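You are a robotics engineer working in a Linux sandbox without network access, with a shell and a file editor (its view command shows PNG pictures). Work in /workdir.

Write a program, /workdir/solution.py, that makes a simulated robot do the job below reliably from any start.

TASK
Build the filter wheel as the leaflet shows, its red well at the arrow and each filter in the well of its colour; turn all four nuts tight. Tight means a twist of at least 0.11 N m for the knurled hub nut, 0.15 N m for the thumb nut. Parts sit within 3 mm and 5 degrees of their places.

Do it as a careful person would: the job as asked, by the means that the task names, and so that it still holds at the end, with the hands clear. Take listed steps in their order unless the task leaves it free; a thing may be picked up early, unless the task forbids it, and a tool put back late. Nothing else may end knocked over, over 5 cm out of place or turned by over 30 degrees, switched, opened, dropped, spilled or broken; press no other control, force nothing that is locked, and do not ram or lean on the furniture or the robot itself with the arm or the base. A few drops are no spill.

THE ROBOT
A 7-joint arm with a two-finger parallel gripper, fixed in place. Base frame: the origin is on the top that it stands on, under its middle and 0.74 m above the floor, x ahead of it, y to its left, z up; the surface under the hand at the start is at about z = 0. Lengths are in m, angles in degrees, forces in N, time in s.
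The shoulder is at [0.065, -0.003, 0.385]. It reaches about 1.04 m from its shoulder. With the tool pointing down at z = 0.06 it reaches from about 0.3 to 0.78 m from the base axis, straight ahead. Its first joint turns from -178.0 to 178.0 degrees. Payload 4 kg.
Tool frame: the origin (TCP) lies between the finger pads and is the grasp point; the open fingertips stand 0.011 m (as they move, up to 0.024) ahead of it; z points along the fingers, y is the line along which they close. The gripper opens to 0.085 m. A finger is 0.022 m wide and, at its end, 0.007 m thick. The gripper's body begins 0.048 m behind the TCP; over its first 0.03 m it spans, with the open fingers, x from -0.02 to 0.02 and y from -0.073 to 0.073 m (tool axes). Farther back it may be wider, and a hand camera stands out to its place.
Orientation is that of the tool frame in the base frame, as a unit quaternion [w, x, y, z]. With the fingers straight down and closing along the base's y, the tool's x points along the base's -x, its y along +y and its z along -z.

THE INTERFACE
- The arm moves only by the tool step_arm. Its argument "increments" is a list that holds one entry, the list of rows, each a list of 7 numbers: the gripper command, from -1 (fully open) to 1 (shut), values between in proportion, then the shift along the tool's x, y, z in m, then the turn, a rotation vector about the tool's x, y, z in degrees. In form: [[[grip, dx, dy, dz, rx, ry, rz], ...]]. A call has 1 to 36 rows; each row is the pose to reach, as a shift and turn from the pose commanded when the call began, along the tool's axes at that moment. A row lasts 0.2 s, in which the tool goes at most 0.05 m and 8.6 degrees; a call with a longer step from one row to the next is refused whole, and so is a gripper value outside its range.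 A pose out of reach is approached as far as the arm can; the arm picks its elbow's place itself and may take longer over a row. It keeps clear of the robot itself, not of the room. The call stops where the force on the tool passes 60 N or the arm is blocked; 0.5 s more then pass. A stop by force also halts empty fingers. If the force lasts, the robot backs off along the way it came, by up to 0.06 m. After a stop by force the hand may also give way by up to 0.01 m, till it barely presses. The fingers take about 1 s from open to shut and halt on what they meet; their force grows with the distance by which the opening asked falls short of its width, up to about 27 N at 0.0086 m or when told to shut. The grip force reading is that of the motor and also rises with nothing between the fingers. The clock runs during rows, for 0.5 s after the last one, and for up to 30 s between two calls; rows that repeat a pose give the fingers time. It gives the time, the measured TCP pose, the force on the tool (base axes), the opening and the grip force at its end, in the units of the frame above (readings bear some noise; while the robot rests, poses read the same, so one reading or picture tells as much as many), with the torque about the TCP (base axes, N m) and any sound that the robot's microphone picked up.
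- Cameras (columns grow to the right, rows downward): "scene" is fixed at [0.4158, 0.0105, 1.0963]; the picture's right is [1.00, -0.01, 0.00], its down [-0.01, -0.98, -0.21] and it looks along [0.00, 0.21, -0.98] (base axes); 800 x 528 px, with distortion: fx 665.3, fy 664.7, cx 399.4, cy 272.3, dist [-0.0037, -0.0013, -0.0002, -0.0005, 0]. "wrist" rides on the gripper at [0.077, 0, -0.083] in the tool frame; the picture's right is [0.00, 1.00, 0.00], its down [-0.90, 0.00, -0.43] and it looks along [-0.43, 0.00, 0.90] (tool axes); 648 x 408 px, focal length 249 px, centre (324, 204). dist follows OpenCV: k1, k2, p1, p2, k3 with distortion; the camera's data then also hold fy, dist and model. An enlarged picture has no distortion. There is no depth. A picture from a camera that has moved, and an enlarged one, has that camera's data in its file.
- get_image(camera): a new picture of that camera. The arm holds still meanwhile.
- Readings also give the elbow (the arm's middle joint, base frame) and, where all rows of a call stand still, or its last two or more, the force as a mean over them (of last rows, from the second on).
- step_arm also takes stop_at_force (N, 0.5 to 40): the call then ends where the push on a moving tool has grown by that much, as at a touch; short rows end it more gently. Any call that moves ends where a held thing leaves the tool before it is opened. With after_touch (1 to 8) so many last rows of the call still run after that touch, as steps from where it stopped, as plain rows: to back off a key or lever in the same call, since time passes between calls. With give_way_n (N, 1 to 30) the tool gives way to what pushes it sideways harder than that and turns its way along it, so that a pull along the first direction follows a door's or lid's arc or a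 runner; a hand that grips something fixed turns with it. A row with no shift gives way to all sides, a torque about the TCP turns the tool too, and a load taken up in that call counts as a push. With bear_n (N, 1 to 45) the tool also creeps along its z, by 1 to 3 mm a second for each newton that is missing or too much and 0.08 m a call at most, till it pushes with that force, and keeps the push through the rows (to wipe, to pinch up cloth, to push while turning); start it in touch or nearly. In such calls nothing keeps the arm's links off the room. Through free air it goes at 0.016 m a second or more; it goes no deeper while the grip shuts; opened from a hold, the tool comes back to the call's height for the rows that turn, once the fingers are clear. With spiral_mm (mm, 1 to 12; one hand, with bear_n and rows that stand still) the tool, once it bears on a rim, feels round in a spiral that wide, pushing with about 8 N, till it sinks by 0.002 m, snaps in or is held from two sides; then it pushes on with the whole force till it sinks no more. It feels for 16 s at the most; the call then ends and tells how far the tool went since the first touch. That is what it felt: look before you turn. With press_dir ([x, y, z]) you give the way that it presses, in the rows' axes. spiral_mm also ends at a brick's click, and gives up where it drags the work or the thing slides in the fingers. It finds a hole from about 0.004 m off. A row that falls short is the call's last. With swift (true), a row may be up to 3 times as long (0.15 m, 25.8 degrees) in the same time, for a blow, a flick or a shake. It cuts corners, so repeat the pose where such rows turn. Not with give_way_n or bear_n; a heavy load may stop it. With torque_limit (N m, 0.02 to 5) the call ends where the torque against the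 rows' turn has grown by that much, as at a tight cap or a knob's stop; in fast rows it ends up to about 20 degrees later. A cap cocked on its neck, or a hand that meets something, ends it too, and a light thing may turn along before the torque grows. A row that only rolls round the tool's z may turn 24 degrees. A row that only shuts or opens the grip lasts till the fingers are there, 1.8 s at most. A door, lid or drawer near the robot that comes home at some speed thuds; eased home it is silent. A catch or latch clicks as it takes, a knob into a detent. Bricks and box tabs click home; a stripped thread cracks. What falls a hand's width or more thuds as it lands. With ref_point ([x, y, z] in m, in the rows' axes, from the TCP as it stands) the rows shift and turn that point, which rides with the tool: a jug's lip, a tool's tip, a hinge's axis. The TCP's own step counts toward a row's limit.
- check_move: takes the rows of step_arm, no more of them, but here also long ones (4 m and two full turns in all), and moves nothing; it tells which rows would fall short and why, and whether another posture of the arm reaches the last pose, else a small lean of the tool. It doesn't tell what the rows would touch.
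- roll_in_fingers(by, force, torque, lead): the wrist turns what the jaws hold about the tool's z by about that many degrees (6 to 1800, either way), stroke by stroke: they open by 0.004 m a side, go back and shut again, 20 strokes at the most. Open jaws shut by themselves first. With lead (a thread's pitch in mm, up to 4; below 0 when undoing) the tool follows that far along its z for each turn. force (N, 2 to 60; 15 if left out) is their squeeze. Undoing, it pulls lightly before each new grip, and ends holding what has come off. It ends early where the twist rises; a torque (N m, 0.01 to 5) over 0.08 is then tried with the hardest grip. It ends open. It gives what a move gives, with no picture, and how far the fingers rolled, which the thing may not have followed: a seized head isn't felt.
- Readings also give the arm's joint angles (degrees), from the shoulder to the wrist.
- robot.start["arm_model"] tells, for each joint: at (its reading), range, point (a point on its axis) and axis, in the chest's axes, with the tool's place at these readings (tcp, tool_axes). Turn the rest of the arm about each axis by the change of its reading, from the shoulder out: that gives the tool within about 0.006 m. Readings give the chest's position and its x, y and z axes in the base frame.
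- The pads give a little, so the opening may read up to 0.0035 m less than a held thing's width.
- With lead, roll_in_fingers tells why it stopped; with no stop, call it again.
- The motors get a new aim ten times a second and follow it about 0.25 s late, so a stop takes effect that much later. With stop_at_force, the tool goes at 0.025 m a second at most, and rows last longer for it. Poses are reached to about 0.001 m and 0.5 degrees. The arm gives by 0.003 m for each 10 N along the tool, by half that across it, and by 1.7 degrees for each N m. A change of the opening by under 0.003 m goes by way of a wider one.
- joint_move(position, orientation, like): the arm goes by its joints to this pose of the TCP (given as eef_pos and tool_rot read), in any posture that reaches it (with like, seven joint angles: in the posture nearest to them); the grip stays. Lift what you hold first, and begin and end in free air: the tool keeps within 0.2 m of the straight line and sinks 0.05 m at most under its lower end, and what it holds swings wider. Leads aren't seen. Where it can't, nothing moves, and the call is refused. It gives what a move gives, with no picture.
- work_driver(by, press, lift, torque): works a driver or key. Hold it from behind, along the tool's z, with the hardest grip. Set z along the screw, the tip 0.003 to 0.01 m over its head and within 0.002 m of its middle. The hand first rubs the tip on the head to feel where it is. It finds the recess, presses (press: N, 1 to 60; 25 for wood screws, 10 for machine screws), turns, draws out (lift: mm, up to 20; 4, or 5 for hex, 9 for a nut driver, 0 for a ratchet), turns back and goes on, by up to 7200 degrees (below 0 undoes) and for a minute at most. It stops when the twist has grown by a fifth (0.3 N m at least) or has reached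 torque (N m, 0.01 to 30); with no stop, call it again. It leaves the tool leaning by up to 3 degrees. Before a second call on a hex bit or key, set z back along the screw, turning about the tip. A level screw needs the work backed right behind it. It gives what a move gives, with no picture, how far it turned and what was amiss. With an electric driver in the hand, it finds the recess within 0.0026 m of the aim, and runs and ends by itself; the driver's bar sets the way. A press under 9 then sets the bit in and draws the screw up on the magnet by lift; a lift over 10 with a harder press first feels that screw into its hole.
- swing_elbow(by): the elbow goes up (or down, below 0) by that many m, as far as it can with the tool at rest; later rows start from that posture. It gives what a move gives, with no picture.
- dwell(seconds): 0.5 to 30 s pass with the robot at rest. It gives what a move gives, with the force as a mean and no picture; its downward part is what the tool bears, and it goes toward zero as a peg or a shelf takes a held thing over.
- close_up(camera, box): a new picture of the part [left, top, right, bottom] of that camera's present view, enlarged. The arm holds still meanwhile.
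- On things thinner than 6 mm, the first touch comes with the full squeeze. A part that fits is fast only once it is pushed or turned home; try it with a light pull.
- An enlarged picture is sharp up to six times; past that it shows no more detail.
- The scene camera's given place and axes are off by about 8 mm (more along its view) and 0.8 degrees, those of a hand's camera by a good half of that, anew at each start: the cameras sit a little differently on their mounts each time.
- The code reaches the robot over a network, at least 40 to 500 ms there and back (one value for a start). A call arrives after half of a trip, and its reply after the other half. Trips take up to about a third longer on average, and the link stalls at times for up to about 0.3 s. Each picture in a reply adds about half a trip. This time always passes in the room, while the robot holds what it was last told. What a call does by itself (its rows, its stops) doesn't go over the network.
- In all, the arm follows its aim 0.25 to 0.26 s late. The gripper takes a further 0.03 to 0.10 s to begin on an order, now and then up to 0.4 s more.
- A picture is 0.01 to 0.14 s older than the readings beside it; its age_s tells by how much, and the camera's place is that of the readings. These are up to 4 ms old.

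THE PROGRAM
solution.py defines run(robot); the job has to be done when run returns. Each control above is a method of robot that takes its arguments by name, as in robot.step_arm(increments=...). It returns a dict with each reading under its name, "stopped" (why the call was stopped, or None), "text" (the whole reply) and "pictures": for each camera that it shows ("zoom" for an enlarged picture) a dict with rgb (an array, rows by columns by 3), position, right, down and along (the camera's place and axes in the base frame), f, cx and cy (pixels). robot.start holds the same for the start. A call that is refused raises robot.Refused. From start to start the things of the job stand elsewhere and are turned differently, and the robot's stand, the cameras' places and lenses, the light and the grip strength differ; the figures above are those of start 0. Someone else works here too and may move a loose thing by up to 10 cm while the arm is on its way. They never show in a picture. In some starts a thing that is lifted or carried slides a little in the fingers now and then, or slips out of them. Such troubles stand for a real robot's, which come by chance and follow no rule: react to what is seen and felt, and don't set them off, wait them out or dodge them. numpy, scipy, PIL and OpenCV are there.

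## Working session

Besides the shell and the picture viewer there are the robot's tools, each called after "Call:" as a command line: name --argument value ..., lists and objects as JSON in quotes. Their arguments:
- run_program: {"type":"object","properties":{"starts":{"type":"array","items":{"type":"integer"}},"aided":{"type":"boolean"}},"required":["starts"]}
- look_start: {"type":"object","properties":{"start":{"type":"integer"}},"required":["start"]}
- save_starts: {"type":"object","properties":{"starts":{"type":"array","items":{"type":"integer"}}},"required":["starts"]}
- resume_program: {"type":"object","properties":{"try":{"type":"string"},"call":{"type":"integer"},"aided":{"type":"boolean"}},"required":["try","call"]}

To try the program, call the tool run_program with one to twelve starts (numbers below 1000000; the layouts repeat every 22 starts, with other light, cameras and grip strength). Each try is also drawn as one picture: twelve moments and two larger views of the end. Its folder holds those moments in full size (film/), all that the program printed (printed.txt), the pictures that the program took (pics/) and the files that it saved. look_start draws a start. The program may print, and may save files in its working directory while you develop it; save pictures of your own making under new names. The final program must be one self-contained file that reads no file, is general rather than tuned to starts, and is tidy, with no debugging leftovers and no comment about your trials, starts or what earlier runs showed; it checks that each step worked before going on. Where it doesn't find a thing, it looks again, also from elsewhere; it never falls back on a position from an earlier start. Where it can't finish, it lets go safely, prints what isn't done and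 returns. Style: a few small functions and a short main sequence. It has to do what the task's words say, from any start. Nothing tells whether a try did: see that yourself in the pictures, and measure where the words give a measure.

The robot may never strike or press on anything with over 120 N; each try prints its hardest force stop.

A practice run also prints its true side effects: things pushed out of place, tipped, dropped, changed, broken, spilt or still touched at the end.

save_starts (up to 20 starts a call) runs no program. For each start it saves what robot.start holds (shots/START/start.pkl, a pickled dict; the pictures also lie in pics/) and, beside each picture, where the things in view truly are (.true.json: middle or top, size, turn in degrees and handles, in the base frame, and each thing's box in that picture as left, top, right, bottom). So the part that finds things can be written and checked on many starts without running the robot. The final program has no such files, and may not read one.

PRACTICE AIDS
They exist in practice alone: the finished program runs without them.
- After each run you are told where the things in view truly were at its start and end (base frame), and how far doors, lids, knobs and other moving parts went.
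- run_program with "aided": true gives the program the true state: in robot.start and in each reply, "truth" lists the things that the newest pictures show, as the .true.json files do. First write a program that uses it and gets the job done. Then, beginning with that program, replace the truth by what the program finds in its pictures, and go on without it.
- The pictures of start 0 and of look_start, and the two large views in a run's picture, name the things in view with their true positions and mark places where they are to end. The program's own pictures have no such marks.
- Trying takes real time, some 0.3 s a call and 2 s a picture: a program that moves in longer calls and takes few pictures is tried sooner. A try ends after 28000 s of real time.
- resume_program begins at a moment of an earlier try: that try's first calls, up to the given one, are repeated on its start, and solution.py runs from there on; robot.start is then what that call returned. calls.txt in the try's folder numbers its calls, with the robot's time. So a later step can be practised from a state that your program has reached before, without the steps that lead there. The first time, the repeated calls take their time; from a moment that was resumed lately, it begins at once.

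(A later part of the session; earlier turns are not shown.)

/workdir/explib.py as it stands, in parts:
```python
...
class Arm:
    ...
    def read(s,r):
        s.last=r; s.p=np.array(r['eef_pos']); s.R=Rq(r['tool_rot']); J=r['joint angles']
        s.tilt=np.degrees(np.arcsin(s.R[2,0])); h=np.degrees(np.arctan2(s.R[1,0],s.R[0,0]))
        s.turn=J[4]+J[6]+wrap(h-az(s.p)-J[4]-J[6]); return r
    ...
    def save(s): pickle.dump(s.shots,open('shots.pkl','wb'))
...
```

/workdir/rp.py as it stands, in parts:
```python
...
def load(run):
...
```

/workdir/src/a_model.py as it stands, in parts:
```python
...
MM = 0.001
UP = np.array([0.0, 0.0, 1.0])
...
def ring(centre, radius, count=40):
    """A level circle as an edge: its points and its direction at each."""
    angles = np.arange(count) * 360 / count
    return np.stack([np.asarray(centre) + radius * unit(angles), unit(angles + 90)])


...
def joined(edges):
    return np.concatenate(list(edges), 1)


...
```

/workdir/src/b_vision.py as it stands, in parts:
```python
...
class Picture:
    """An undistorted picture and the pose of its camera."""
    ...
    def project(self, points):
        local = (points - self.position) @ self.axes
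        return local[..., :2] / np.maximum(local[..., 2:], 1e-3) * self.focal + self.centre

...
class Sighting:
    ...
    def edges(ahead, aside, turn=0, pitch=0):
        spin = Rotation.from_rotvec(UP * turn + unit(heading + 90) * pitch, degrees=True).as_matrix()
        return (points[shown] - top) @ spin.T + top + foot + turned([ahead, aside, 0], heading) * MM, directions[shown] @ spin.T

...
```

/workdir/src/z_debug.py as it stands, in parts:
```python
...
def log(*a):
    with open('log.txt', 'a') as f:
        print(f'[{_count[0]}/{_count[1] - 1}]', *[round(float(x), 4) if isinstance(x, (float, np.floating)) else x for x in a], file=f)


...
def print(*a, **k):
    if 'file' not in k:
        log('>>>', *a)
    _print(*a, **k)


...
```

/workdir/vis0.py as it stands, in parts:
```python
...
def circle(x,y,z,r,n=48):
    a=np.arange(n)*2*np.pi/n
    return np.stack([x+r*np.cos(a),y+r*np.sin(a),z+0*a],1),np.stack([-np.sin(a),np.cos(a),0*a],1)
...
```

View /workdir/v/a.png

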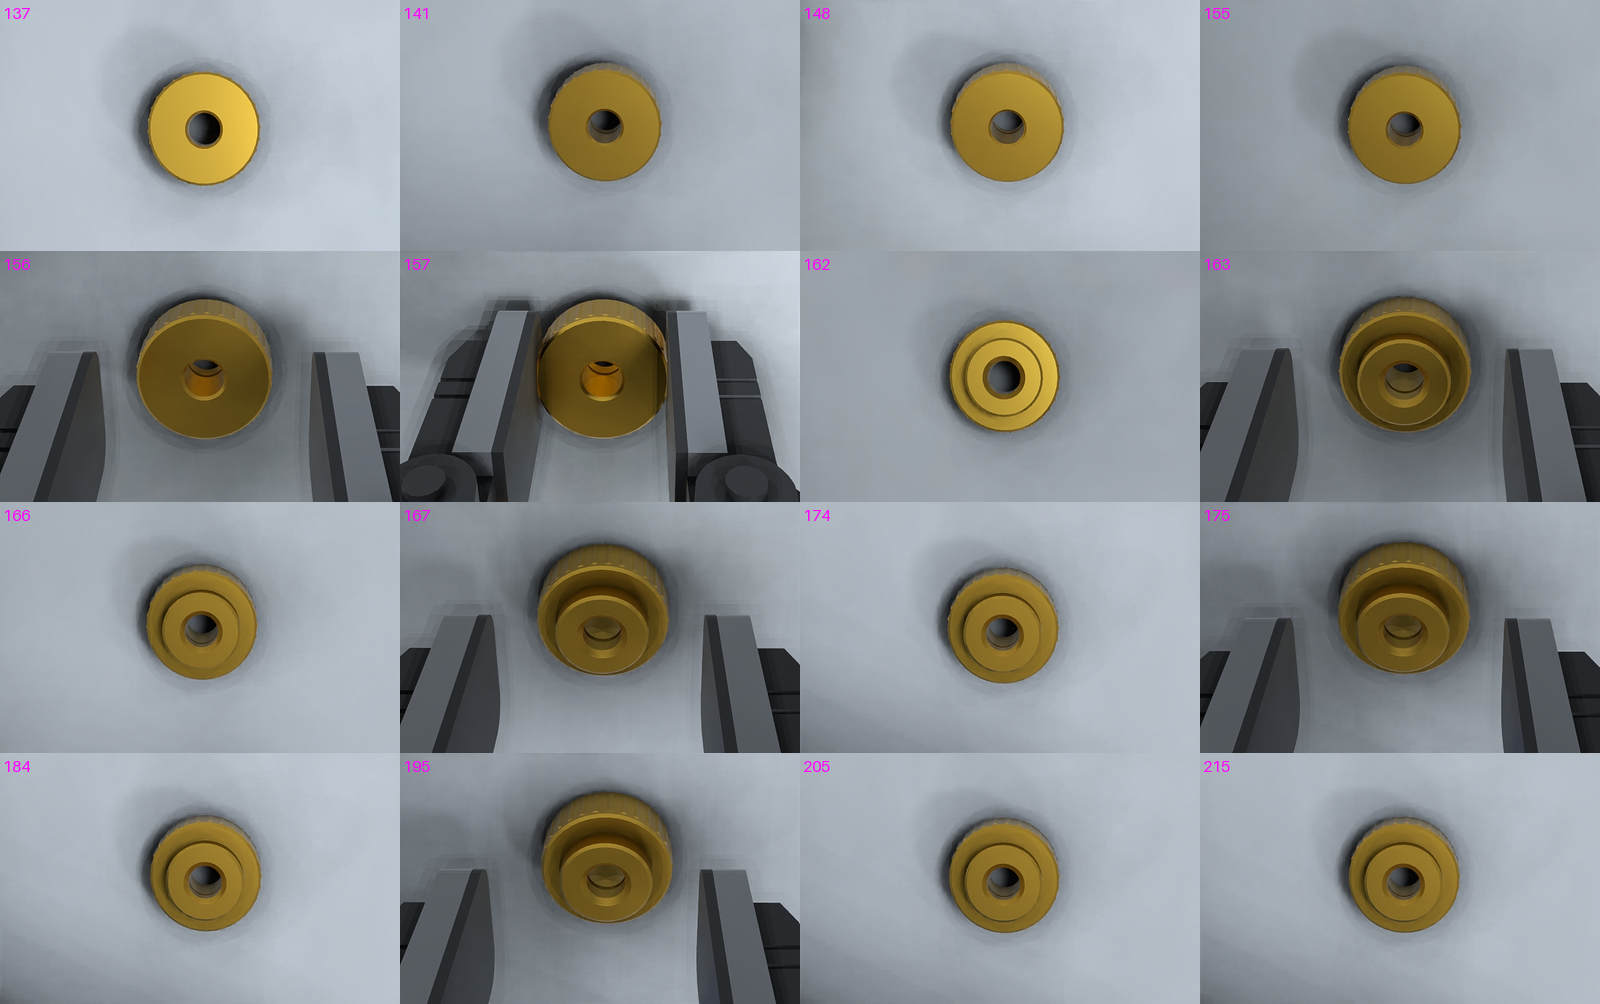

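```bash
cd /workdir && for d in runs/016_start* runs/014_start*; do echo "== $d"; grep ">>>" $d/log.txt | grep -v "built" | cut -c1-220 | sed 's/stopped in row/row/; s/; the commanded pose is now the measured one//' | awk '!(/thumb nut/ && /no longer|does not go|missed/)' ; done
```

```text
== runs/016_start102
[96/37] >>> green cell: a move ended short (row 1: the held thing left the tool) 175.9 [0.642 0.241 0.09 ] 0.0
[137/52] >>> yellow cell: it slid in the fingers 230.9 [0.487 0.284 0.119] 0.0274
[427/141] >>> thumb nut: a move ended short (row 1: the held thing left the tool) 845.0 [0.65  0.04  0.087] 0.0002
[463/152] >>> thumb nut: a move ended short (row 1: the held thing left the tool) 895.3 [0.629 0.393 0.087] 0.0
[512/168] >>> thumb nut: it slid in the fingers 1133.3 [0.374 0.252 0.114] 0.0213
[539/176] >>> thumb nut: a move ended short (None) 1188.4 [0.369 0.246 0.134] 0.021
[685/222] >>> thumb nut: a move ended short (row 1: the held thing left the tool) 1386.6 [0.287 0.241 0.089] 0.0
[798/268] >>> Stopped at the thumb nut: it is nowhere to be found. Not done: thumb nut
== runs/016_start103
[88/40] >>> wheel: a move ended short (row 1: the held thing left the tool) 159.9 [0.267 0.259 0.095] 0.0
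[189/74] >>> white cell: a move ended short (row 2: the held thing left the tool) 304.6 [ 0.466 -0.281  0.095] 0.0
== runs/016_start104
[97/39] >>> yellow cell: it is no longer where it was seen 151.4 [0.503 0.454 0.05 ] 0.0385
[315/106] >>> spacer: a move ended short (None) 626.1 [0.461 0.371 0.134] 0.0147
== runs/016_start105
[177/67] >>> red cell: it is no longer where it was seen 276.7 [0.549 0.293 0.049] 0.0384
[188/72] >>> red cell: it is no longer where it was seen 287.9 [0.549 0.293 0.048] 0.0377
[457/162] >>> thumb nut: a move ended short (row 1: the held thing left the tool) 812.5 [0.767 0.291 0.088] 0.0
[477/169] >>> thumb nut: a move ended short (row 1: the held thing left the tool) 830.8 [0.724 0.159 0.089] 0.0
[497/176] >>> thumb nut: a move ended short (row 2: the held thing left the tool) 848.6 [0.652 0.117 0.09 ] 0.0
[581/208] >>> Stopped at the thumb nut: it is nowhere to be found. Not done: thumb nut, thumb nut
== runs/016_start106
== runs/016_start107
[373/124] >>> thumb nut: a move ended short (row 1: the held thing left the tool) 718.8 [0.85  0.201 0.091] 0.0001
[420/139] >>> thumb nut: it slid in the fingers 772.7 [0.386 0.393 0.115] 0.0213
[463/152] >>> Stopped at the thumb nut: the nut did not run down and come tight. Not done: thumb nut, thumb nut, thumb nut
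== runs/016_start108
[146/56] >>> white cell: it slid in the fingers 223.1 [0.41  0.268 0.119] 0.0277
[210/76] >>> blue cell: row 2: the held thing left the tool 302.5 [0.684 0.271 0.042] 0.0
[493/157] >>> thumb nut: a move ended short (row 1: the held thing left the tool) 1182.2 [0.78  0.169 0.091] 0.0003
[532/170] >>> thumb nut: it slid in the fingers 1223.0 [0.526 0.234 0.117] 0.0227
[763/248] >>> Stopped at the thumb nut: it failed again and again. Not done: thumb nut
== runs/016_start109
[36/18] >>> bush: a move ended short (row 6: the held thing left the tool) 86.1 [0.416 0.078 0.044] 0.0001
[159/57] >>> red cell: a move ended short (row 8: the held thing left the tool) 268.3 [0.532 0.219 0.152] 0.0001
[194/70] >>> white cell: it is no longer where it was seen 320.0 [0.261 0.15  0.048] 0.0385
[216/79] >>> white cell: it slid in the fingers 350.7 [0.412 0.218 0.12 ] 0.0273
[500/164] >>> thumb nut: a move ended short (row 1: the held thing left the tool) 1150.5 [0.661 0.341 0.089] 0.0003
[549/180] >>> thumb nut: it slid in the fingers 1387.1 [0.525 0.183 0.118] 0.0222
[607/198] >>> thumb nut: it slid in the fingers 1466.4 [0.525 0.183 0.117] 0.0213
[712/237] >>> thumb nut: it slid in the fingers 1603.0 [0.525 0.183 0.116] 0.0228
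[736/245] >>> thumb nut: it slid in the fingers 1635.6 [0.527 0.183 0.116] 0.0213
[808/267] >>> Stopped at the thumb nut: it failed again and again. Not done: thumb nut
== runs/016_start111
== runs/016_start112
[65/34] >>> Stopped at the bush: it is nowhere to be found. Not done: bush, wheel, green cell, yellow cell, red cell, white cell, purple cell, blue cell, disc, hub nut, spacer, spacer, spacer, cover, thumb nut, thumb nut
== runs/016_start113
== runs/016_start114
[145/56] >>> white cell: it slid in the fingers 226.9 [0.413 0.268 0.121] 0.0273
[181/68] >>> purple cell: it is no longer where it was seen 273.6 [0.839 0.437 0.045] 0.038
[425/141] >>> thumb nut: row 1: the held thing left the tool 782.0 [0.618 0.217 0.046] 0.0001
[553/178] >>> thumb nut: it slid in the fingers 1303.6 [0.523 0.235 0.116] 0.0214
[658/211] >>> thumb nut: it slid in the fingers 1429.8 [0.526 0.234 0.116] 0.021
[692/224] >>> thumb nut: it slid in the fingers 1467.3 [0.525 0.235 0.116] 0.0208
[730/238] >>> thumb nut: it slid in the fingers 1510.1 [0.525 0.235 0.114] 0.0227
[783/255] >>> Stopped at the thumb nut: it failed again and again. Not done: thumb nut
== runs/014_start100
[357/117] >>> cover: it is no longer where it was seen 670.9 [0.618 0.368 0.048] 0.0523
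== runs/014_start101
```

```bash
cd /workdir && sed -n 486,496p runs/016_start108/calls.txt | cut -c1-400; for s in 102 105 107 108 109 114; do echo == $s; grep -B3 "left the tool" runs/016_start$s/log.txt | grep -v "STOP\|sight" | cut -c1-200 | sed 's/stopped in row/row/; s/; the commanded pose is now the measured one//' | grep -v "^--"; done
```

```text
486 1174.5 s step_arm
487 1174.6 s close_up
488 1176.7 s step_arm
489 1178.0 s step_arm
490 1178.1 s close_up
491 1179.6 s step_arm
492 1181.4 s check_move
493 1182.2 s step_arm
494 1182.3 s close_up
495 1182.5 s close_up
496 1183.5 s step_arm
== 102
[93/36] picked [ 0.63  22.307  0.032  0.     0.   ] err [ 0.816 -0.183  0.597] width 0.028
[96/37] >>> green cell: a move ended short (row 1: the held thing left the tool) 175.9 [0.642 0.241 0.09 ] 0.0
[424/140] picked [0.59  3.914 0.028 0.    0.   ] err [-0.265 -0.597 -0.714] width 0.0223
[427/141] >>> thumb nut: a move ended short (row 1: the held thing left the tool) 845.0 [0.65  0.04  0.087] 0.0002
[460/151] picked [ 0.69  34.674  0.028  0.     0.   ] err [0.04  0.088 0.486] width 0.0226
[463/152] >>> thumb nut: a move ended short (row 1: the held thing left the tool) 895.3 [0.629 0.393 0.087] 0.0
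[682/221] picked [ 0.33  46.667  0.028  0.     0.   ] err [ 0.133 -0.225 -0.214] width 0.0209
[685/222] >>> thumb nut: a move ended short (row 1: the held thing left the tool) 1386.6 [0.287 0.241 0.089] 0.0
== 105
[453/161] picked [ 0.766 22.472  0.03   0.    10.   ] err [0.527 0.361 0.306] width 0.0219
[457/162] >>> thumb nut: a move ended short (row 1: the held thing left the tool) 812.5 [0.767 0.291 0.088] 0.0
[474/168] picked [ 0.683 13.233  0.028  0.     0.   ] err [-0.04   0.586 -0.252] width 0.0224
[477/169] >>> thumb nut: a move ended short (row 1: the held thing left the tool) 830.8 [0.724 0.159 0.089] 0.0
[494/175] picked [ 0.616 10.028  0.028  0.     0.   ] err [ 0.367 -0.205 -0.052] width 0.0212
[497/176] >>> thumb nut: a move ended short (row 2: the held thing left the tool) 848.6 [0.652 0.117 0.09 ] 0.0
== 107
[369/123] picked [ 0.816 14.289  0.031  0.    20.   ] err [0.479 0.216 0.085] width 0.0224
[373/124] >>> thumb nut: a move ended short (row 1: the held thing left the tool) 718.8 [0.85  0.201 0.091] 0.0001
== 108
[205/75] picked [ 0.937 23.6    0.027  0.    48.   ] err [-0.29   0.555 -0.879] width 0.0277
[210/76] >>> blue cell: row 2: the held thing left the tool 302.5 [0.684 0.271 0.042] 0.0
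[489/156] picked [ 0.74  13.201  0.03   0.    10.   ] err [-0.283  0.092  0.538] width 0.0229
[493/157] >>> thumb nut: a move ended short (row 1: the held thing left the tool) 1182.2 [0.78  0.169 0.091] 0.0003
== 109
[32/17] picked [ 0.233 21.819  0.029  0.    -8.   ] err [-0.627  0.931 -0.361] width 0.0219
[36/18] >>> bush: a move ended short (row 6: the held thing left the tool) 86.1 [0.416 0.078 0.044] 0.0001
[156/56] picked [ 0.571 18.774  0.032  0.     0.   ] err [-0.14  -0.248 -0.206] width 0.0276
[159/57]   HEARD heard: thud
[159/57] >>> red cell: a move ended short (row 8: the held thing left the tool) 268.3 [0.532 0.219 0.152] 0.0001
[497/163] picked [ 0.691 29.499  0.028  0.     0.   ] err [0.078 0.178 0.083] width 0.0226
[500/164] >>> thumb nut: a move ended short (row 1: the held thing left the tool) 1150.5 [0.661 0.341 0.089] 0.0003
== 114
[420/140] picked [ 0.734 11.328  0.03   0.    10.   ] err [-0.874 -0.172  0.29 ] width 0.0219
[425/141] >>> thumb nut: row 1: the held thing left the tool 782.0 [0.618 0.217 0.046] 0.0001
```

```bash
cd /workdir && for d in runs/016_start* runs/014_start*; do echo "== $d"; awk '/located/{k=$3" "$4} /picked/{if (k ~ /thumb/) print k, $0} /left the tool/&&/STOP/{print "   LOST", k}' $d/log.txt | sed 's/err.*width/w/' ; done
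```

```text
== runs/016_start102
   LOST cell green
thumb nut [424/140] picked [0.59  3.914 0.028 0.    0.   ] w 0.0223
   LOST thumb nut
thumb nut [444/147] picked [ 0.896 32.855  0.03   0.    40.   ] w 0.0226
thumb nut [460/151] picked [ 0.69  34.674  0.028  0.     0.   ] w 0.0226
   LOST thumb nut
thumb nut [480/158] picked [  0.549   8.819   0.028 -30.      0.   ] w 0.022
thumb nut [506/165] picked [0.576 7.562 0.028 0.    0.   ] w 0.0213
thumb nut [529/173] picked [ 0.33  42.864  0.028  0.     0.   ] w 0.021
thumb nut [556/181] picked [ 0.331 46.822  0.028  0.     0.   ] w 0.021
thumb nut [613/201] picked [ 0.33  46.83   0.028  0.     0.   ] w 0.0211
thumb nut [648/211] picked [ 0.331 46.626  0.028  0.     0.   ] w 0.0213
thumb nut [682/221] picked [ 0.33  46.667  0.028  0.     0.   ] w 0.0209
   LOST thumb nut
thumb nut [715/238] picked [ 0.777 30.383  0.03   0.    10.   ] w 0.0225
thumb nut [732/242] picked [ 0.661 33.402  0.028  0.     0.   ] w 0.0225
== runs/016_start103
   LOST wheel black
   LOST cell white
thumb nut [463/173] picked [  0.483 -22.934   0.028   0.      0.   ] w 0.0226
thumb nut [489/180] picked [  0.739 -21.489   0.03    0.     10.   ] w 0.0224
thumb nut [505/184] picked [  0.51  -14.21    0.028   0.      0.   ] w 0.0226
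thumb nut [531/191] picked [  0.432 -20.332   0.028   0.      0.   ] w 0.0226
== runs/016_start104
thumb nut [436/143] picked [ 0.649 23.086  0.028  0.     0.   ] w 0.0213
thumb nut [462/150] picked [ 0.884 22.265  0.03   0.    40.   ] w 0.0228
thumb nut [479/154] picked [ 0.69  27.034  0.028  0.     0.   ] w 0.023
thumb nut [519/171] picked [0.624 7.752 0.028 0.    0.   ] w 0.0213
== runs/016_start105
thumb nut [453/161] picked [ 0.766 22.472  0.03   0.    10.   ] w 0.0219
   LOST thumb nut
thumb nut [474/168] picked [ 0.683 13.233  0.028  0.     0.   ] w 0.0224
   LOST thumb nut
thumb nut [494/175] picked [ 0.616 10.028  0.028  0.     0.   ] w 0.0212
   LOST thumb nut
thumb nut [514/182] picked [0.435 7.152 0.028 0.    0.   ] w 0.0223
== runs/016_start106
thumb nut [420/143] picked [ 0.528 -4.908  0.028  0.     0.   ] w 0.0211
thumb nut [448/150] picked [  0.445 -23.787   0.028   0.      0.   ] w 0.0225
thumb nut [491/168] picked [  0.535 -27.635   0.028   0.      0.   ] w 0.0212
== runs/016_start107
thumb nut [369/123] picked [ 0.816 14.289  0.031  0.    20.   ] w 0.0224
   LOST thumb nut
thumb nut [390/130] picked [ 0.839 15.994  0.03   0.    30.   ] w 0.0212
thumb nut [406/134] picked [ 0.632 25.651  0.028  0.     0.   ] w 0.0213
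thumb nut [448/149] picked [ 0.6   50.304  0.028  0.     0.   ] w 0.021
== runs/016_start108
   LOST cell blue
thumb nut [421/138] picked [ 0.818 27.368  0.031  0.    20.   ] w 0.0222
thumb nut [437/142] picked [ 0.659 30.816  0.028  0.     0.   ] w 0.0223
thumb nut [463/149] picked [0.722 8.795 0.028 0.    0.   ] w 0.0215
thumb nut [489/156] picked [ 0.74  13.201  0.03   0.    10.   ] w 0.0229
   LOST thumb nut
thumb nut [510/163] picked [ 0.763 16.327  0.03   0.    10.   ] w 0.0228
thumb nut [526/167] picked [ 0.63  24.105  0.028  0.     0.   ] w 0.0227
thumb nut [549/175] picked [ 0.601 26.643  0.028  0.     0.   ] w 0.0221
thumb nut [584/185] picked [ 0.6   26.802  0.028  0.     0.   ] w 0.0224
thumb nut [629/200] picked [ 0.6   26.891  0.028  0.     0.   ] w 0.0212
thumb nut [665/216] picked [  0.601  26.894   0.028 -30.      0.   ] w 0.0229
thumb nut [698/226] picked [  0.601  26.778   0.028 -30.      0.   ] w 0.0228
thumb nut [743/241] picked [  0.6    26.793   0.028 -30.      0.   ] w 0.0212
== runs/016_start109
   LOST bush orange
   LOST cell red
thumb nut [438/148] picked [ 0.835  5.698  0.03   0.    30.   ] w 0.021
thumb nut [454/152] picked [ 0.632 14.637  0.028  0.     0.   ] w 0.0213
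thumb nut [481/159] picked [ 0.875 28.581  0.03   0.    40.   ] w 0.0227
thumb nut [497/163] picked [ 0.691 29.499  0.028  0.     0.   ] w 0.0226
   LOST thumb nut
thumb nut [517/170] picked [ 0.559 13.422  0.028  0.     0.   ] w 0.0231
thumb nut [543/177] picked [ 0.704 23.322  0.028  0.     0.   ] w 0.0228
thumb nut [566/185] picked [ 0.57  21.411  0.028  0.     0.   ] w 0.0212
thumb nut [601/195] picked [ 0.57  17.569  0.028  0.     0.   ] w 0.0213
thumb nut [624/203] picked [ 0.57  17.51   0.028  0.     0.   ] w 0.021
thumb nut [638/209] picked [  0.57   17.532   0.028 -30.      0.   ] w 0.0228
thumb nut [706/234] picked [  0.571  21.427   0.028 -30.      0.   ] w 0.0228
thumb nut [730/242] picked [  0.569  17.493   0.028 -30.      0.   ] w 0.0213
thumb nut [753/250] picked [  0.57   21.466   0.028 -30.      0.   ] w 0.0227
thumb nut [788/260] picked [  0.57   21.453   0.028 -30.      0.   ] w 0.023
== runs/016_start111
thumb nut [372/123] picked [  0.506 -30.07    0.028   0.      0.   ] w 0.0211
thumb nut [398/130] picked [  0.876 -21.395   0.03    0.     30.   ] w 0.0226
thumb nut [414/134] picked [  0.601 -29.666   0.028   0.      0.   ] w 0.023
thumb nut [441/141] picked [  0.788 -19.389   0.031   0.     20.   ] w 0.0227
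thumb nut [458/145] picked [ 0.69  -8.034  0.028  0.     0.   ] w 0.0225
== runs/016_start112
== runs/016_start113
thumb nut [371/124] picked [ 0.755  8.879  0.03   0.    10.   ] w 0.0224
thumb nut [387/128] picked [ 0.622 19.147  0.028  0.     0.   ] w 0.0231
thumb nut [414/135] picked [ 0.645 -0.74   0.028  0.     0.   ] w 0.0227
thumb nut [441/142] picked [ 0.57  19.616  0.028  0.     0.   ] w 0.0223
== runs/016_start114
thumb nut [404/136] picked [ 0.862 18.9    0.03   0.    30.   ] w 0.022
thumb nut [420/140] picked [ 0.734 11.328  0.03   0.    10.   ] w 0.0219
   LOST thumb nut
thumb nut [439/146] picked [ 0.66  25.32   0.028  0.     0.   ] w 0.0219
thumb nut [466/153] picked [ 0.754 18.402  0.03   0.    10.   ] w 0.0229
thumb nut [482/157] picked [ 0.66  25.408  0.028  0.     0.   ] w 0.0229
thumb nut [512/165] picked [ 0.626 17.561  0.028  0.     0.   ] w 0.0213
thumb nut [547/175] picked [ 0.6   26.869  0.028  0.     0.   ] w 0.0214
thumb nut [581/188] picked [ 0.602 26.863  0.028  0.     0.   ] w 0.021
thumb nut [616/198] picked [ 0.6   26.652  0.028  0.     0.   ] w 0.0213
thumb nut [652/208] picked [ 0.601 26.809  0.028  0.     0.   ] w 0.021
thumb nut [686/221] picked [ 0.598 26.757  0.028  0.     0.   ] w 0.0208
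thumb nut [710/229] picked [ 0.6   26.815  0.028  0.     0.   ] w 0.0212
thumb nut [724/235] picked [  0.6    26.872   0.028 -30.      0.   ] w 0.0227
thumb nut [748/243] picked [  0.601  26.868   0.028 -30.      0.   ] w 0.0227
== runs/014_start100
thumb nut [396/130] picked [ 0.872 33.535  0.03   0.    30.   ] w 0.0226
thumb nut [412/134] picked [ 0.659 36.467  0.028  0.     0.   ] w 0.0226
thumb nut [447/141] picked [ 0.653 15.057  0.028  0.     0.   ] w 0.0229
thumb nut [480/148] picked [ 0.544 28.261  0.028  0.     0.   ] w 0.0213
== runs/014_start101
thumb nut [417/133] picked [ 0.613 45.116  0.028  0.     0.   ] w 0.0227
thumb nut [451/140] picked [ 0.455 17.856  0.028  0.     0.   ] w 0.0214
thumb nut [484/147] picked [ 0.509 11.439  0.028  0.     0.   ] w 0.0219
```

```bash
cd /workdir && cat > pv2.py <<'E'
import sys,glob
from PIL import Image,ImageDraw
cols=int(sys.argv[1]); W=int(sys.argv[2]); H=W*408//648
sel=[]
for a in sys.argv[3:]:
    d,idx=a.split(':')
    F=sorted(glob.glob(f'/workdir/runs/*{d}/pics/*_zoom.png')) if '_' not in d else sorted(glob.glob(f'/workdir/runs/{d}/pics/*_zoom.png'))
    for t in idx.split(','):
        r=range(int(t.split('-')[0]),int(t.split('-')[1])+1) if '-' in t[1:] else [int(t)]
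        sel+=[(d,n,F[n]) for n in r if n<len(F)]
im=Image.new('RGB',(W*cols,H*((len(sel)+cols-1)//cols)))
for i,(d,n,f) in enumerate(sel):
    p=Image.open(f).convert('RGB').resize((W,H),Image.LANCZOS); ImageDraw.Draw(p).text((3,3),f'{d[-3:]} {n}',fill=(255,0,255),font_size=16); im.paste(p,((i%cols)*W,(i//cols)*H))
im.save('/workdir/v/a.png')
E
grep -A6 ">>> green cell" runs/016_start102/log.txt | cut -c1-120; grep -A8 ">>> white cell" runs/016_start103/log.txt | cut -c1-120; grep -A8 ">>> blue cell" runs/016_start108/log.txt | cut -c1-120;  grep -A8 ">>> red cell\|>>> bush" runs/016_start109/log.txt | cut -c1-120; grep -A8 "497/176" runs/016_start105/log.txt | cut -c1-160;  grep -A8 "685/222" runs/016_start102/log.txt | cut -c1-160
```

```text
[96/37] >>> green cell: a move ended short (stopped in row 1: the held thing left the tool; the commanded pose is now th
[105/41]   sight cell [-0.681  0.056  0.     0.   ] 0.7379
[105/41] located cell green [  2.026 -10.793  -0.112] [640.43  250.636   0.   ] 0.8188
[108/42]   sight cell [0.777 0.084 0.    0.   ] 0.8925
[111/42] picked [ 0.632 23.355  0.032  0.     0.   ] err [ 0.17  -0.236 -0.603] width 0.0274
[112/43]   sight cell [0.595 0.123 0.    0.   ] 0.7854
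[115/44]   base [-0.554  0.166 -0.055] [53.941 49.059]
[189/74] >>> white cell: a move ended short (stopped in row 2: the held thing left the tool; the commanded pose is now t
[197/77] NOT THERE Thing(kind='cell', pose=array([ 0.463, -0.284,  0.978]), colour='white', score=0.8048059308963323)
[201/79]   sight cell [0.675 0.218 0.    0.   ] 0.8275
[201/79] located cell white [-1.038  0.699  0.   ] [ 477.854 -313.196    0.   ] 0.8013
[204/80]   sight cell [-0.649 -0.093  0.     0.   ] 0.5829
[206/80] picked [  0.522 -36.853   0.032   0.      0.   ] err [-0.254  0.196 -0.387] width 0.0277
[207/81]   sight cell [-0.618 -0.152  0.     0.   ] 0.4798
[210/82]   base [-0.044  0.097  0.   ] [52.206 48.794]
[210/82]   wheel 1.0 0.8617
[210/76] >>> blue cell: stopped in row 2: the held thing left the tool; the commanded pose is now the measured one 302.5
[219/80]   sight cell [-0.127  0.006  0.     0.   ] 0.738
[219/80] located cell blue [ 7.449  9.046 29.349] [683.58  271.498   0.   ] 0.9144
[222/81]   sight cell [ 0.54  -0.461  0.     0.   ] 0.7918
[224/81] picked [ 0.68  23.528  0.032  0.     0.   ] err [-0.18   0.002 -0.709] width 0.0281
[225/82]   sight cell [ 0.714 -0.27   0.     0.   ] 0.7699
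[228/83]   base [ 0.239  0.064 -0.059] [38.672 63.328]
[228/83]   wheel 2.25 0.9684
[230/84]   sight cell [ 0.747 -0.066  0.     0.   ] 0.7288
[36/18] >>> bush: a move ended short (stopped in row 6: the held thing left the tool; the commanded pose is now the meas
[44/21] NOT THERE Thing(kind='bush', pose=array([ 0.415,  0.078, -9.67 ]), colour='orange', score=0.8085504174232483)
[48/23]   sight bush [0.244 0.308 0.    0.   ] 0.4942
[48/23] located bush orange [-0.503  0.688  0.   ] [471.179   7.954   0.   ] 0.7843
[51/24]   sight bush [-0.999  0.221  0.     0.   ] 0.4877
[53/24] picked [0.411 1.108 0.027 0.    0.   ] err [-0.079 -0.454 -0.066] width 0.0207
[54/25]   sight bush [-0.867 -0.2    0.     0.   ] 0.4406
[57/26]   base [ 0.193 -0.066 -0.028] [72. 67.]
[59/27]   sight bush [-1.05 -0.7   0.    0.  ] 0.5333
--
[159/57] >>> red cell: a move ended short (stopped in row 8: the held thing left the tool; the commanded pose is now the
[166/60] NOT THERE Thing(kind='cell', pose=array([ 0.533,  0.218, 32.079]), colour='red', score=0.788156411980006)
[170/62]   sight cell [-0.281 -0.169  0.     0.   ] 0.9159
[170/62] located cell red [-0.625  1.251  0.   ] [599.56  185.391   0.   ] 0.7976
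[173/63]   sight cell [0.537 0.023 0.    0.   ] 0.9881
[175/63] picked [ 0.571 18.963  0.032  0.     0.   ] err [ 0.24  -0.091 -0.206] width 0.0277
[176/64]   sight cell [ 0.052 -0.375  0.     0.   ] 0.872
[179/65]   base [ 0.19  -0.385 -0.015] [39.414 63.586]
[179/65]   wheel -0.5 0.9576
[497/176]   STOP stopped in row 2: the held thing left the tool; the commanded pose is now the measured one 0.0
[497/176] >>> thumb nut: a move ended short (stopped in row 2: the held thing left the tool; the commanded pose is now the measured one) 848.6 [0.652 0.117 0.09
[505/179] NOT THERE Thing(kind='thumb nut', pose=array([0.654, 0.113, 0.571]), colour='yellow', score=0.8257479071617126)
[509/181]   sight thumb nut [ 0.413 -0.211  0.     0.   ] 0.6438
[509/181] located thumb nut yellow [-6.603 -3.84   0.   ] [491.238  54.114   0.   ] 0.827
[512/182]   sight thumb nut [0.019 0.196 0.    0.   ] 0.4952
[514/182] picked [0.435 7.152 0.028 0.    0.   ] err [0.462 0.086 0.948] width 0.0223
[515/183]   sight thumb nut [-0.195 -0.152  0.     0.   ] 0.5067
[518/184]   base [ 0.209  0.218 -0.006] [46.25 52.75]
[520/185]   sight thumb nut [-0.338 -0.378  0.     0.   ] 0.5179
[685/222]   STOP stopped in row 1: the held thing left the tool; the commanded pose is now the measured one 0.0
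[685/222] >>> thumb nut: a move ended short (stopped in row 1: the held thing left the tool; the commanded pose is now the measured one) 1386.6 [0.287 0.241 0.0
[693/225] NOT THERE Thing(kind='thumb nut', pose=array([0.287, 0.241, 0.151]), colour='yellow', score=0.7596532106399536)
[693/225] SEARCH [0.265 0.216 0.   ]
[696/226] SEARCH None
[710/237]   sight thumb nut [ 0.313 -0.269  0.     0.   ] 0.7487
[710/237] located thumb nut yellow [1.474 6.074 0.   ] [732.611 394.354   0.   ] 0.8099
[713/238]   sight thumb nut [-0.166 -0.004  0.     0.   ] 0.6868
[715/238] picked [ 0.777 30.383  0.03   0.    10.   ] err [-0.509  0.42  -0.257] width 0.0225
[716/239]   sight thumb nut [-0.16  0.39  0.    0.  ] 0.5553
```

```bash
cd /workdir && python3 pv2.py 4 400 start102:36,42 start103:72,80 start109:56,63,17,24 start105:178,179,169,170 start102:223,224,225,226
```

```text
(no output)
```

View /workdir/v/a.png

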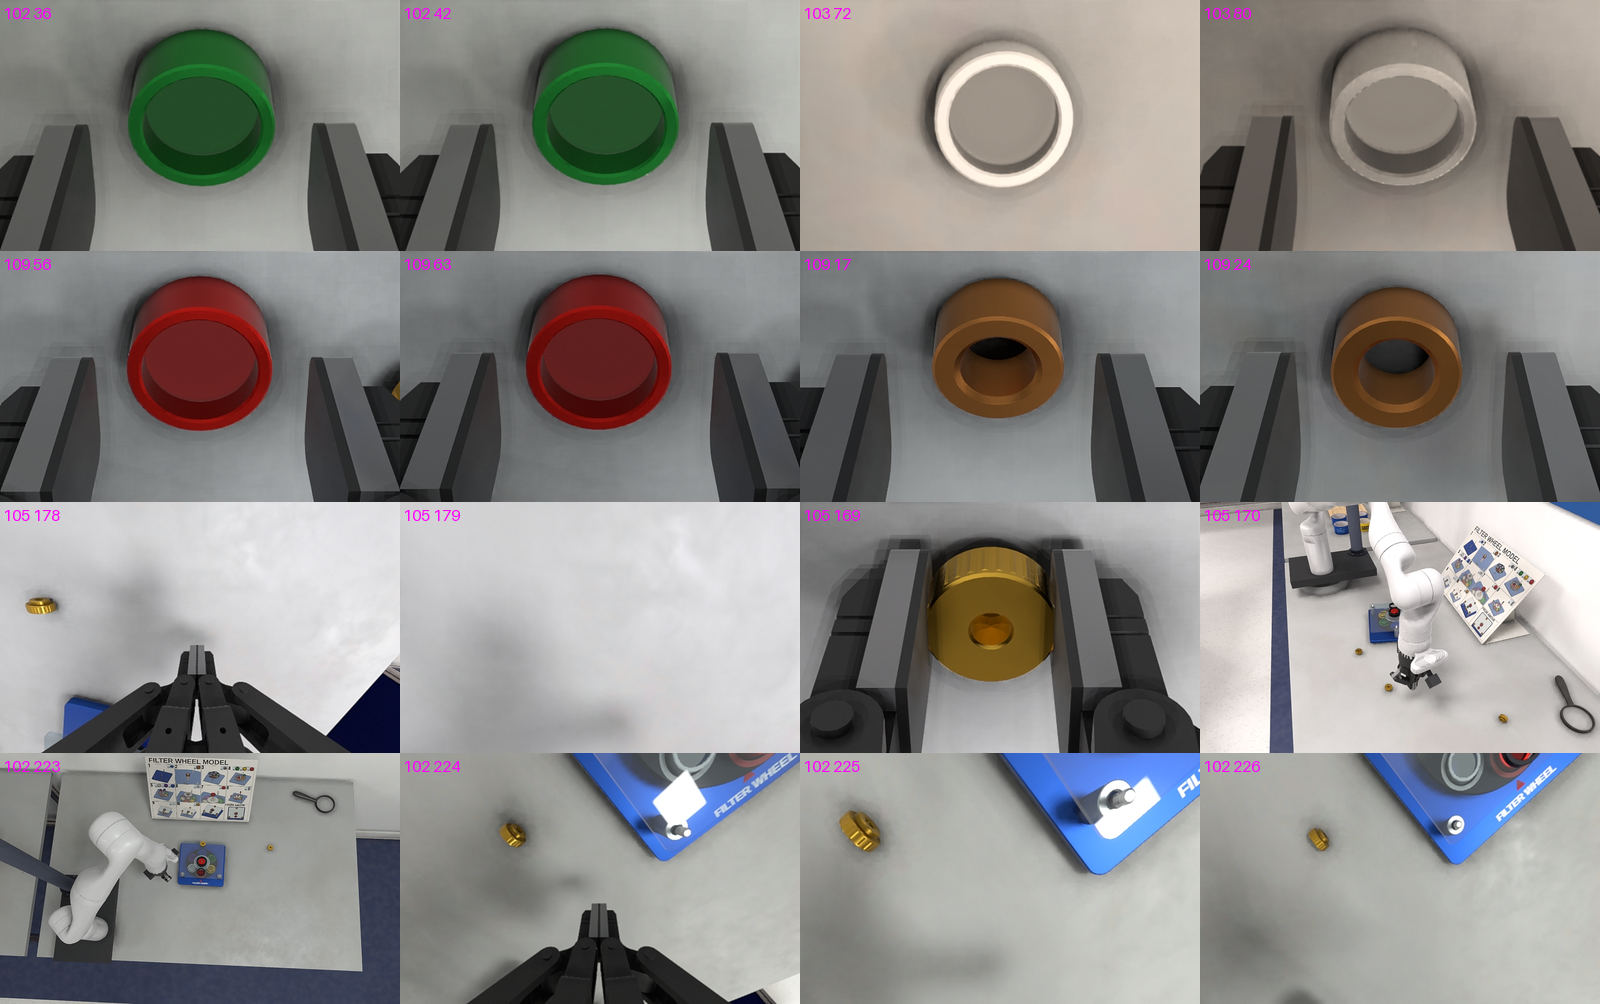

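```bash
cd /workdir && python3 - <<'E'
import json,glob
f=glob.glob('shots/0/pics/*scene*.true.json')[0]
d=json.load(open(f))
for t in (d if isinstance(d,list) else d.get('things',d)): print(t)
E
grep -n "located" runs/016_start106/log.txt | cut -c1-70; python3 pv2.py 4 400 start106:90-105
```

```text
{'name': 'wheel base', 'centre': [0.351, 0.292, 0.035], 'size': [0.19, 0.187, 0.069], 'yaw': 0.0, 'tilt': 0, 'foot_top_z': [0.0, 0.069], 'box': [297, 190, 414, 302]}
{'name': 'bronze bush', 'centre': [0.396, 0.098, 0.006], 'size': [0.022, 0.021, 0.012], 'yaw': 77.0, 'tilt': 0, 'foot_top_z': [0.0, 0.012], 'box': [375, 356, 389, 370]}
{'name': 'filter wheel', 'centre': [0.125, 0.329, 0.009], 'size': [0.128, 0.128, 0.018], 'yaw': 4.0, 'tilt': 0, 'foot_top_z': [0.0, 0.018], 'box': [184, 187, 262, 261]}
{'name': 'filter cell', 'centre': [0.489, 0.107, 0.008], 'size': [0.028, 0.028, 0.015], 'yaw': 105.0, 'tilt': 0, 'foot_top_z': [0.0, 0.015], 'box': [430, 349, 449, 367]}
{'name': 'filter cell', 'centre': [0.552, 0.216, 0.008], 'size': [0.028, 0.028, 0.015], 'yaw': -50.0, 'tilt': 0, 'foot_top_z': [0.0, 0.015], 'box': [468, 283, 486, 301]}
{'name': 'filter cell', 'centre': [0.744, 0.238, 0.008], 'size': [0.028, 0.028, 0.015], 'yaw': 36.0, 'tilt': 0, 'foot_top_z': [0.0, 0.015], 'box': [583, 271, 603, 290]}
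{'name': 'filter cell', 'centre': [0.716, 0.291, 0.008], 'size': [0.028, 0.028, 0.015], 'yaw': -67.0, 'tilt': 0, 'foot_top_z': [0.0, 0.015], 'box': [564, 240, 584, 258]}
{'name': 'filter cell', 'centre': [0.424, 0.148, 0.008], 'size': [0.028, 0.028, 0.015], 'yaw': 88.0, 'tilt': 0, 'foot_top_z': [0.0, 0.015], 'box': [391, 323, 408, 341]}
{'name': 'filter cell', 'centre': [0.496, 0.182, 0.008], 'size': [0.028, 0.028, 0.015], 'yaw': 69.0, 'tilt': 0, 'foot_top_z': [0.0, 0.015], 'box': [434, 303, 452, 321]}
{'name': 'clamp disc', 'centre': [-0.009, 0.285, 0.007], 'size': [0.066, 0.066, 0.013], 'yaw': -31.0, 'tilt': 0, 'foot_top_z': [0.0, 0.013], 'box': [122, 230, 162, 268]}
{'name': 'spacer sleeve', 'centre': [0.05, 0.584, 0.019], 'size': [0.016, 0.016, 0.037], 'yaw': -62.0, 'tilt': 0, 'foot_top_z': [0.0, 0.037], 'box': [180, 72, 195, 91]}
{'name': 'spacer sleeve', 'centre': [0.165, 0.235, 0.019], 'size': [0.016, 0.016, 0.037], 'yaw': -149.0, 'tilt': 0, 'foot_top_z': [0.0, 0.037], 'box': [234, 270, 249, 284]}
{'name': 'spacer sleeve', 'centre': [0.024, 0.428, 0.019], 'size': [0.016, 0.016, 0.037], 'yaw': 128.0, 'tilt': 0, 'foot_top_z': [0.0, 0.037], 'box': [157, 157, 173, 173]}
{'name': 'wheel cover', 'centre': [0.558, 0.407, 0.009], 'size': [0.176, 0.158, 0.018], 'yaw': -4.0, 'tilt': 0, 'foot_top_z': [0.0, 0.018], 'box': [424, 137, 532, 231]}
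{'name': 'knurled hub nut', 'centre': [0.318, 0.461, 0.006], 'size': [0.026, 0.026, 0.012], 'yaw': -104.0, 'tilt': 0, 'foot_top_z': [0.0, 0.012], 'box': [332, 143, 348, 160]}
{'name': 'thumb nut', 'centre': [0.518, 0.279, 0.007], 'size': [0.023, 0.023, 0.013], 'yaw': 18.0, 'tilt': 0, 'foot_top_z': [0.0, 0.013], 'box': [449, 247, 464, 262]}
8:[47/29] located bush orange [ 0.067 -0.589  0.   ] [ 285.622 -111.56
19:[69/36] located wheel black [ 0.502 -0.906  0.404] [230.73  141.211
25:[85/40] located wheel black [ 0.146 -0.012  0.252] [273.856 292.62 
36:[107/47] located cell green [-5.569  1.488  0.   ] [ 685.165 -345.7
48:[128/54] located cell yellow [-7.236  0.048  0.   ] [ 769.831 -349.
54:[144/58] located cell yellow [0.053 0.369 0.   ] [ 598.222 -267.166
67:[168/66] located cell red [ 0.292 -0.545  0.   ] [ 312.469 -205.755
79:[188/73] located cell white [ 0.489 -0.17   0.   ] [ 583.924 -362.1
91:[208/80] located cell purple [0.528 0.08  0.   ] [ 372.234 -170.712
103:[229/87] located cell blue [ 0.523 -0.292  0.   ] [ 396.2   -223.9
119:[260/96] located disc white [-0.516 -1.43   0.   ] [ 31.747 282.73
130:[282/103] located hub nut red [ 4.067 -2.362  0.   ] [396.98  323.
145:[308/110] located spacer white [ 0.668 -0.787  0.   ] [262.932  41
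151:[324/114] located spacer white [-0.36  -0.438  0.   ] [154.362 353
162:[347/121] located spacer white [ 0.601 -0.247 11.71 ] [362.218 130
173:[369/128] located spacer white [-1.612  0.325  0.   ] [550.374 112
184:[392/135] located cover black [-4.523 -1.215 -1.211] [ 688.393 -14
195:[415/142] located thumb nut yellow [-0.105  0.854  0.   ] [585.867
213:[443/149] located thumb nut yellow [-0.016  0.282  0.   ] [ 466.97
231:[486/167] located thumb nut yellow [-3.844  1.267  0.   ] [ 533.71
```

View /workdir/v/a.png

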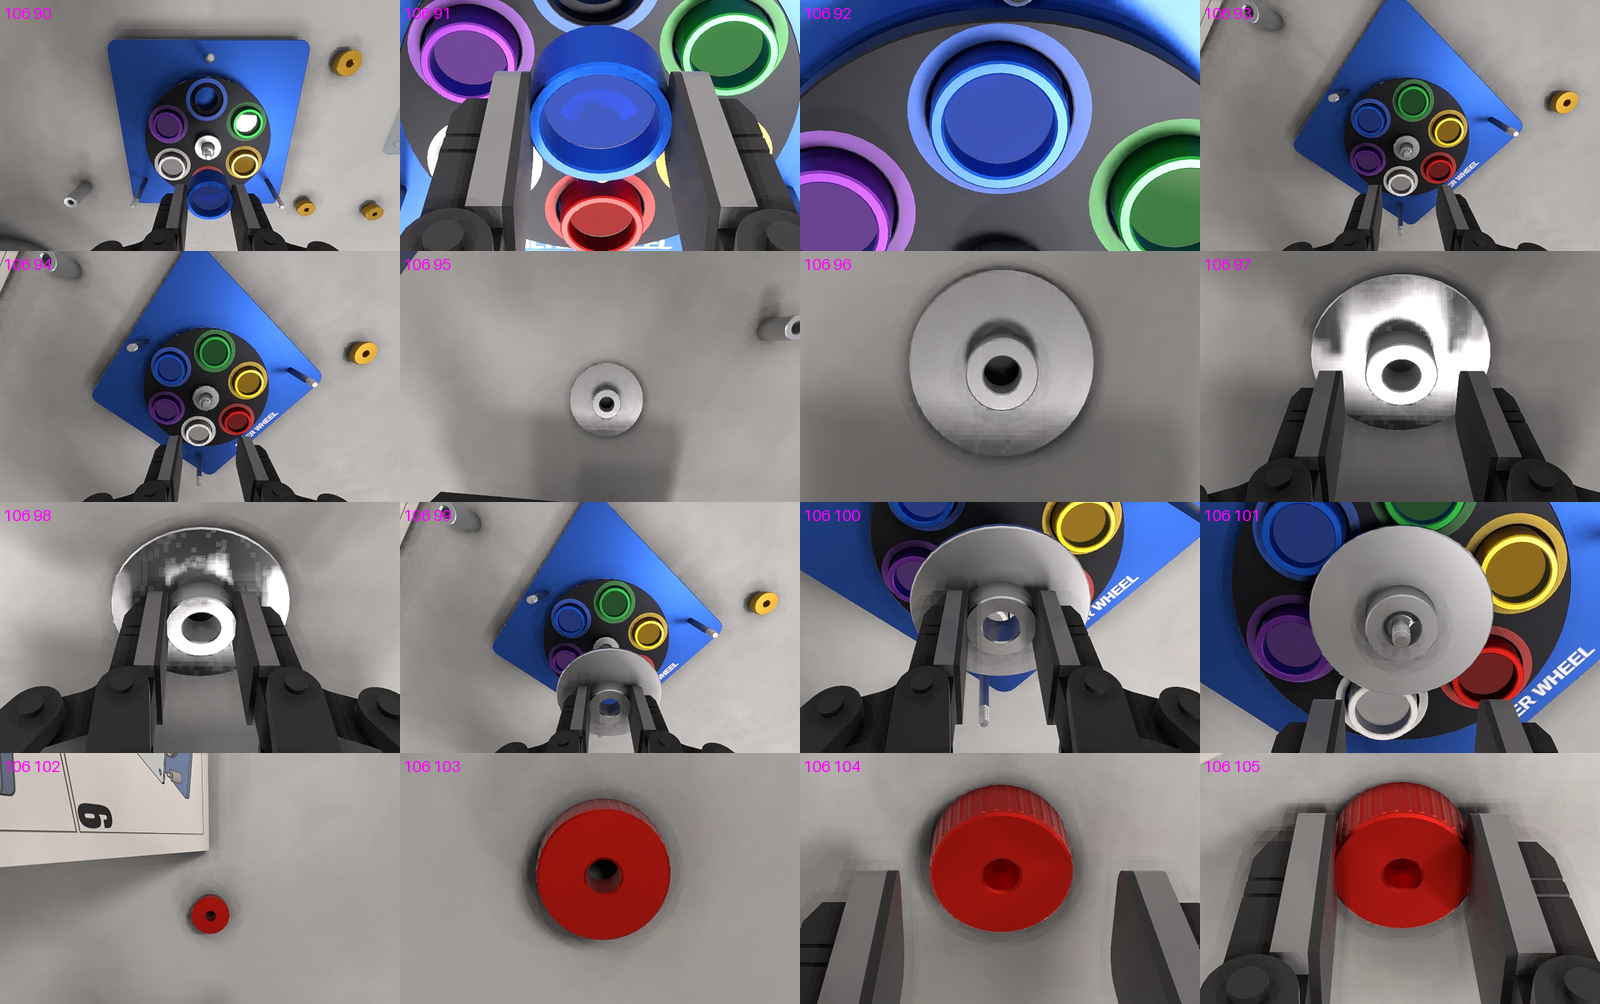

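```bash
cd /workdir && cp -r src old/src_run016 && cat dev.py && cat > rp.py <<'E'
exec(open('/workdir/dev.py').read())
import json,re
from PIL import Image
def load(run):
    d=glob.glob(f'/workdir/runs/{run}')[0]
    l=[x for x in open(d+'/log.txt') if 'calibration' in x][-1].split('calibration')[1]
    v=[float(x) for x in re.findall(r'-?\d+\.?\d*(?:e-?\d+)?',l)]
    mount=np.array(v[:6])*1e-3; base=np.array(v[6:9]); level=v[9]
    F=sorted(glob.glob(d+'/pics/*_zoom.png'))
    def P(i):
        raw=json.load(open(F[i][:-3]+'json')); raw['rgb']=np.array(Image.open(F[i]).convert('RGB'))
        if raw['position'][2]>0.8: return Picture(raw,np.array(raw['position']))
        p=Picture(raw,np.array(raw['position'])-UP*level,mount)
        c,s=np.cos(np.radians(25.5)),np.sin(np.radians(25.5))
        p.tool=p.given[1]@np.array([[0,-c,-s],[1,0,0],[0,-s,c]]).T
        p.tcp=p.given[0]-p.tool@np.array([0.0769,0,-0.083])
        return p
    P.n=len(F); P.base=base; P.F=F; P.d=d
    return P
def draw(p,edges,k=2,matched=None):
    im=cv2.resize(np.uint8(p.rgb),None,fx=k,fy=k,interpolation=cv2.INTER_CUBIC)
    for i,q in enumerate(p.project(edges[0])):
        cv2.circle(im,tuple(np.int32(np.clip((q+0.5)*k*4-2,-1e5,1e5)).tolist()),4,(0,255,0) if matched is None or matched[i] else (255,0,255),-1,cv2.LINE_AA,2)
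    return im
def show(ims,cols,name='a'):
    ims=list(ims)
    while len(ims)%cols: ims.append(0*ims[0])
    Image.fromarray(np.vstack([np.hstack(ims[i:i+cols]) for i in range(0,len(ims),cols)])).save(f'/workdir/v/{name}.png')
E
python3 - <<'E'
exec(open('/workdir/rp.py').read())
P=load('016_start108')
ims=[]
for i,c in ((167,(0.635158,0.257337)),(175,(0.59676,0.269289)),(162,(0.794516,0.21517)),(174,(0.59676,0.269289))):
    p=P(i); c=np.r_[c,0]
    e=joined([ring(c+UP*z*MM,r*MM,60) for r,z in ((11.3,0),(11.3,8),(7.6,8),(7.6,13),(3.7,13))])
    ims.append(draw(p,e,1))
show(ims,2)
E
```

```text
import pickle,glob,time,sys,os
exec(''.join(open(f).read() for f in sorted(glob.glob('/workdir/src/[ab]_*.py'))))
np.set_printoptions(precision=4,suppress=True,linewidth=200)
def Rq(q): return Rotation.from_quat([q[1],q[2],q[3],q[0]]).as_matrix()
def pic(s,m=np.zeros(6)):
    if s['tag'] in('tile','scene2'): return Picture(s,s['position'])
    return Picture(s,np.array(s['eef'])+Rq(s['rot'])@[0.0769,0,-0.083],m)
NAME={'bronze bush':'bush','filter wheel':'wheel','filter cell':'cell','clamp disc':'disc','knurled hub nut':'hub nut','spacer sleeve':'spacer','wheel cover':'cover','thumb nut':'thumb nut','wheel base':'base','leaflet':'leaflet','magnifying glass':'leaflet'}
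def truths(S):
    out=[]
    for t in S[0]['all']:
        c=np.array(t['centre']); k=NAME[t['name']]
        if k=='cover': c=c+turned([0,-0.009,0],t['yaw'])
        if k=='base': c=c+turned([0,-0.0016,0],t['yaw'])
        if not any(k==o[0] and apart(c,o[1])<0.005 for o in out): out.append((k,np.array([c[0],c[1],t['yaw']])))
    return out
RUNS=sorted(glob.glob('/workdir/runs/00[89]_*/shots.pkl'))
```

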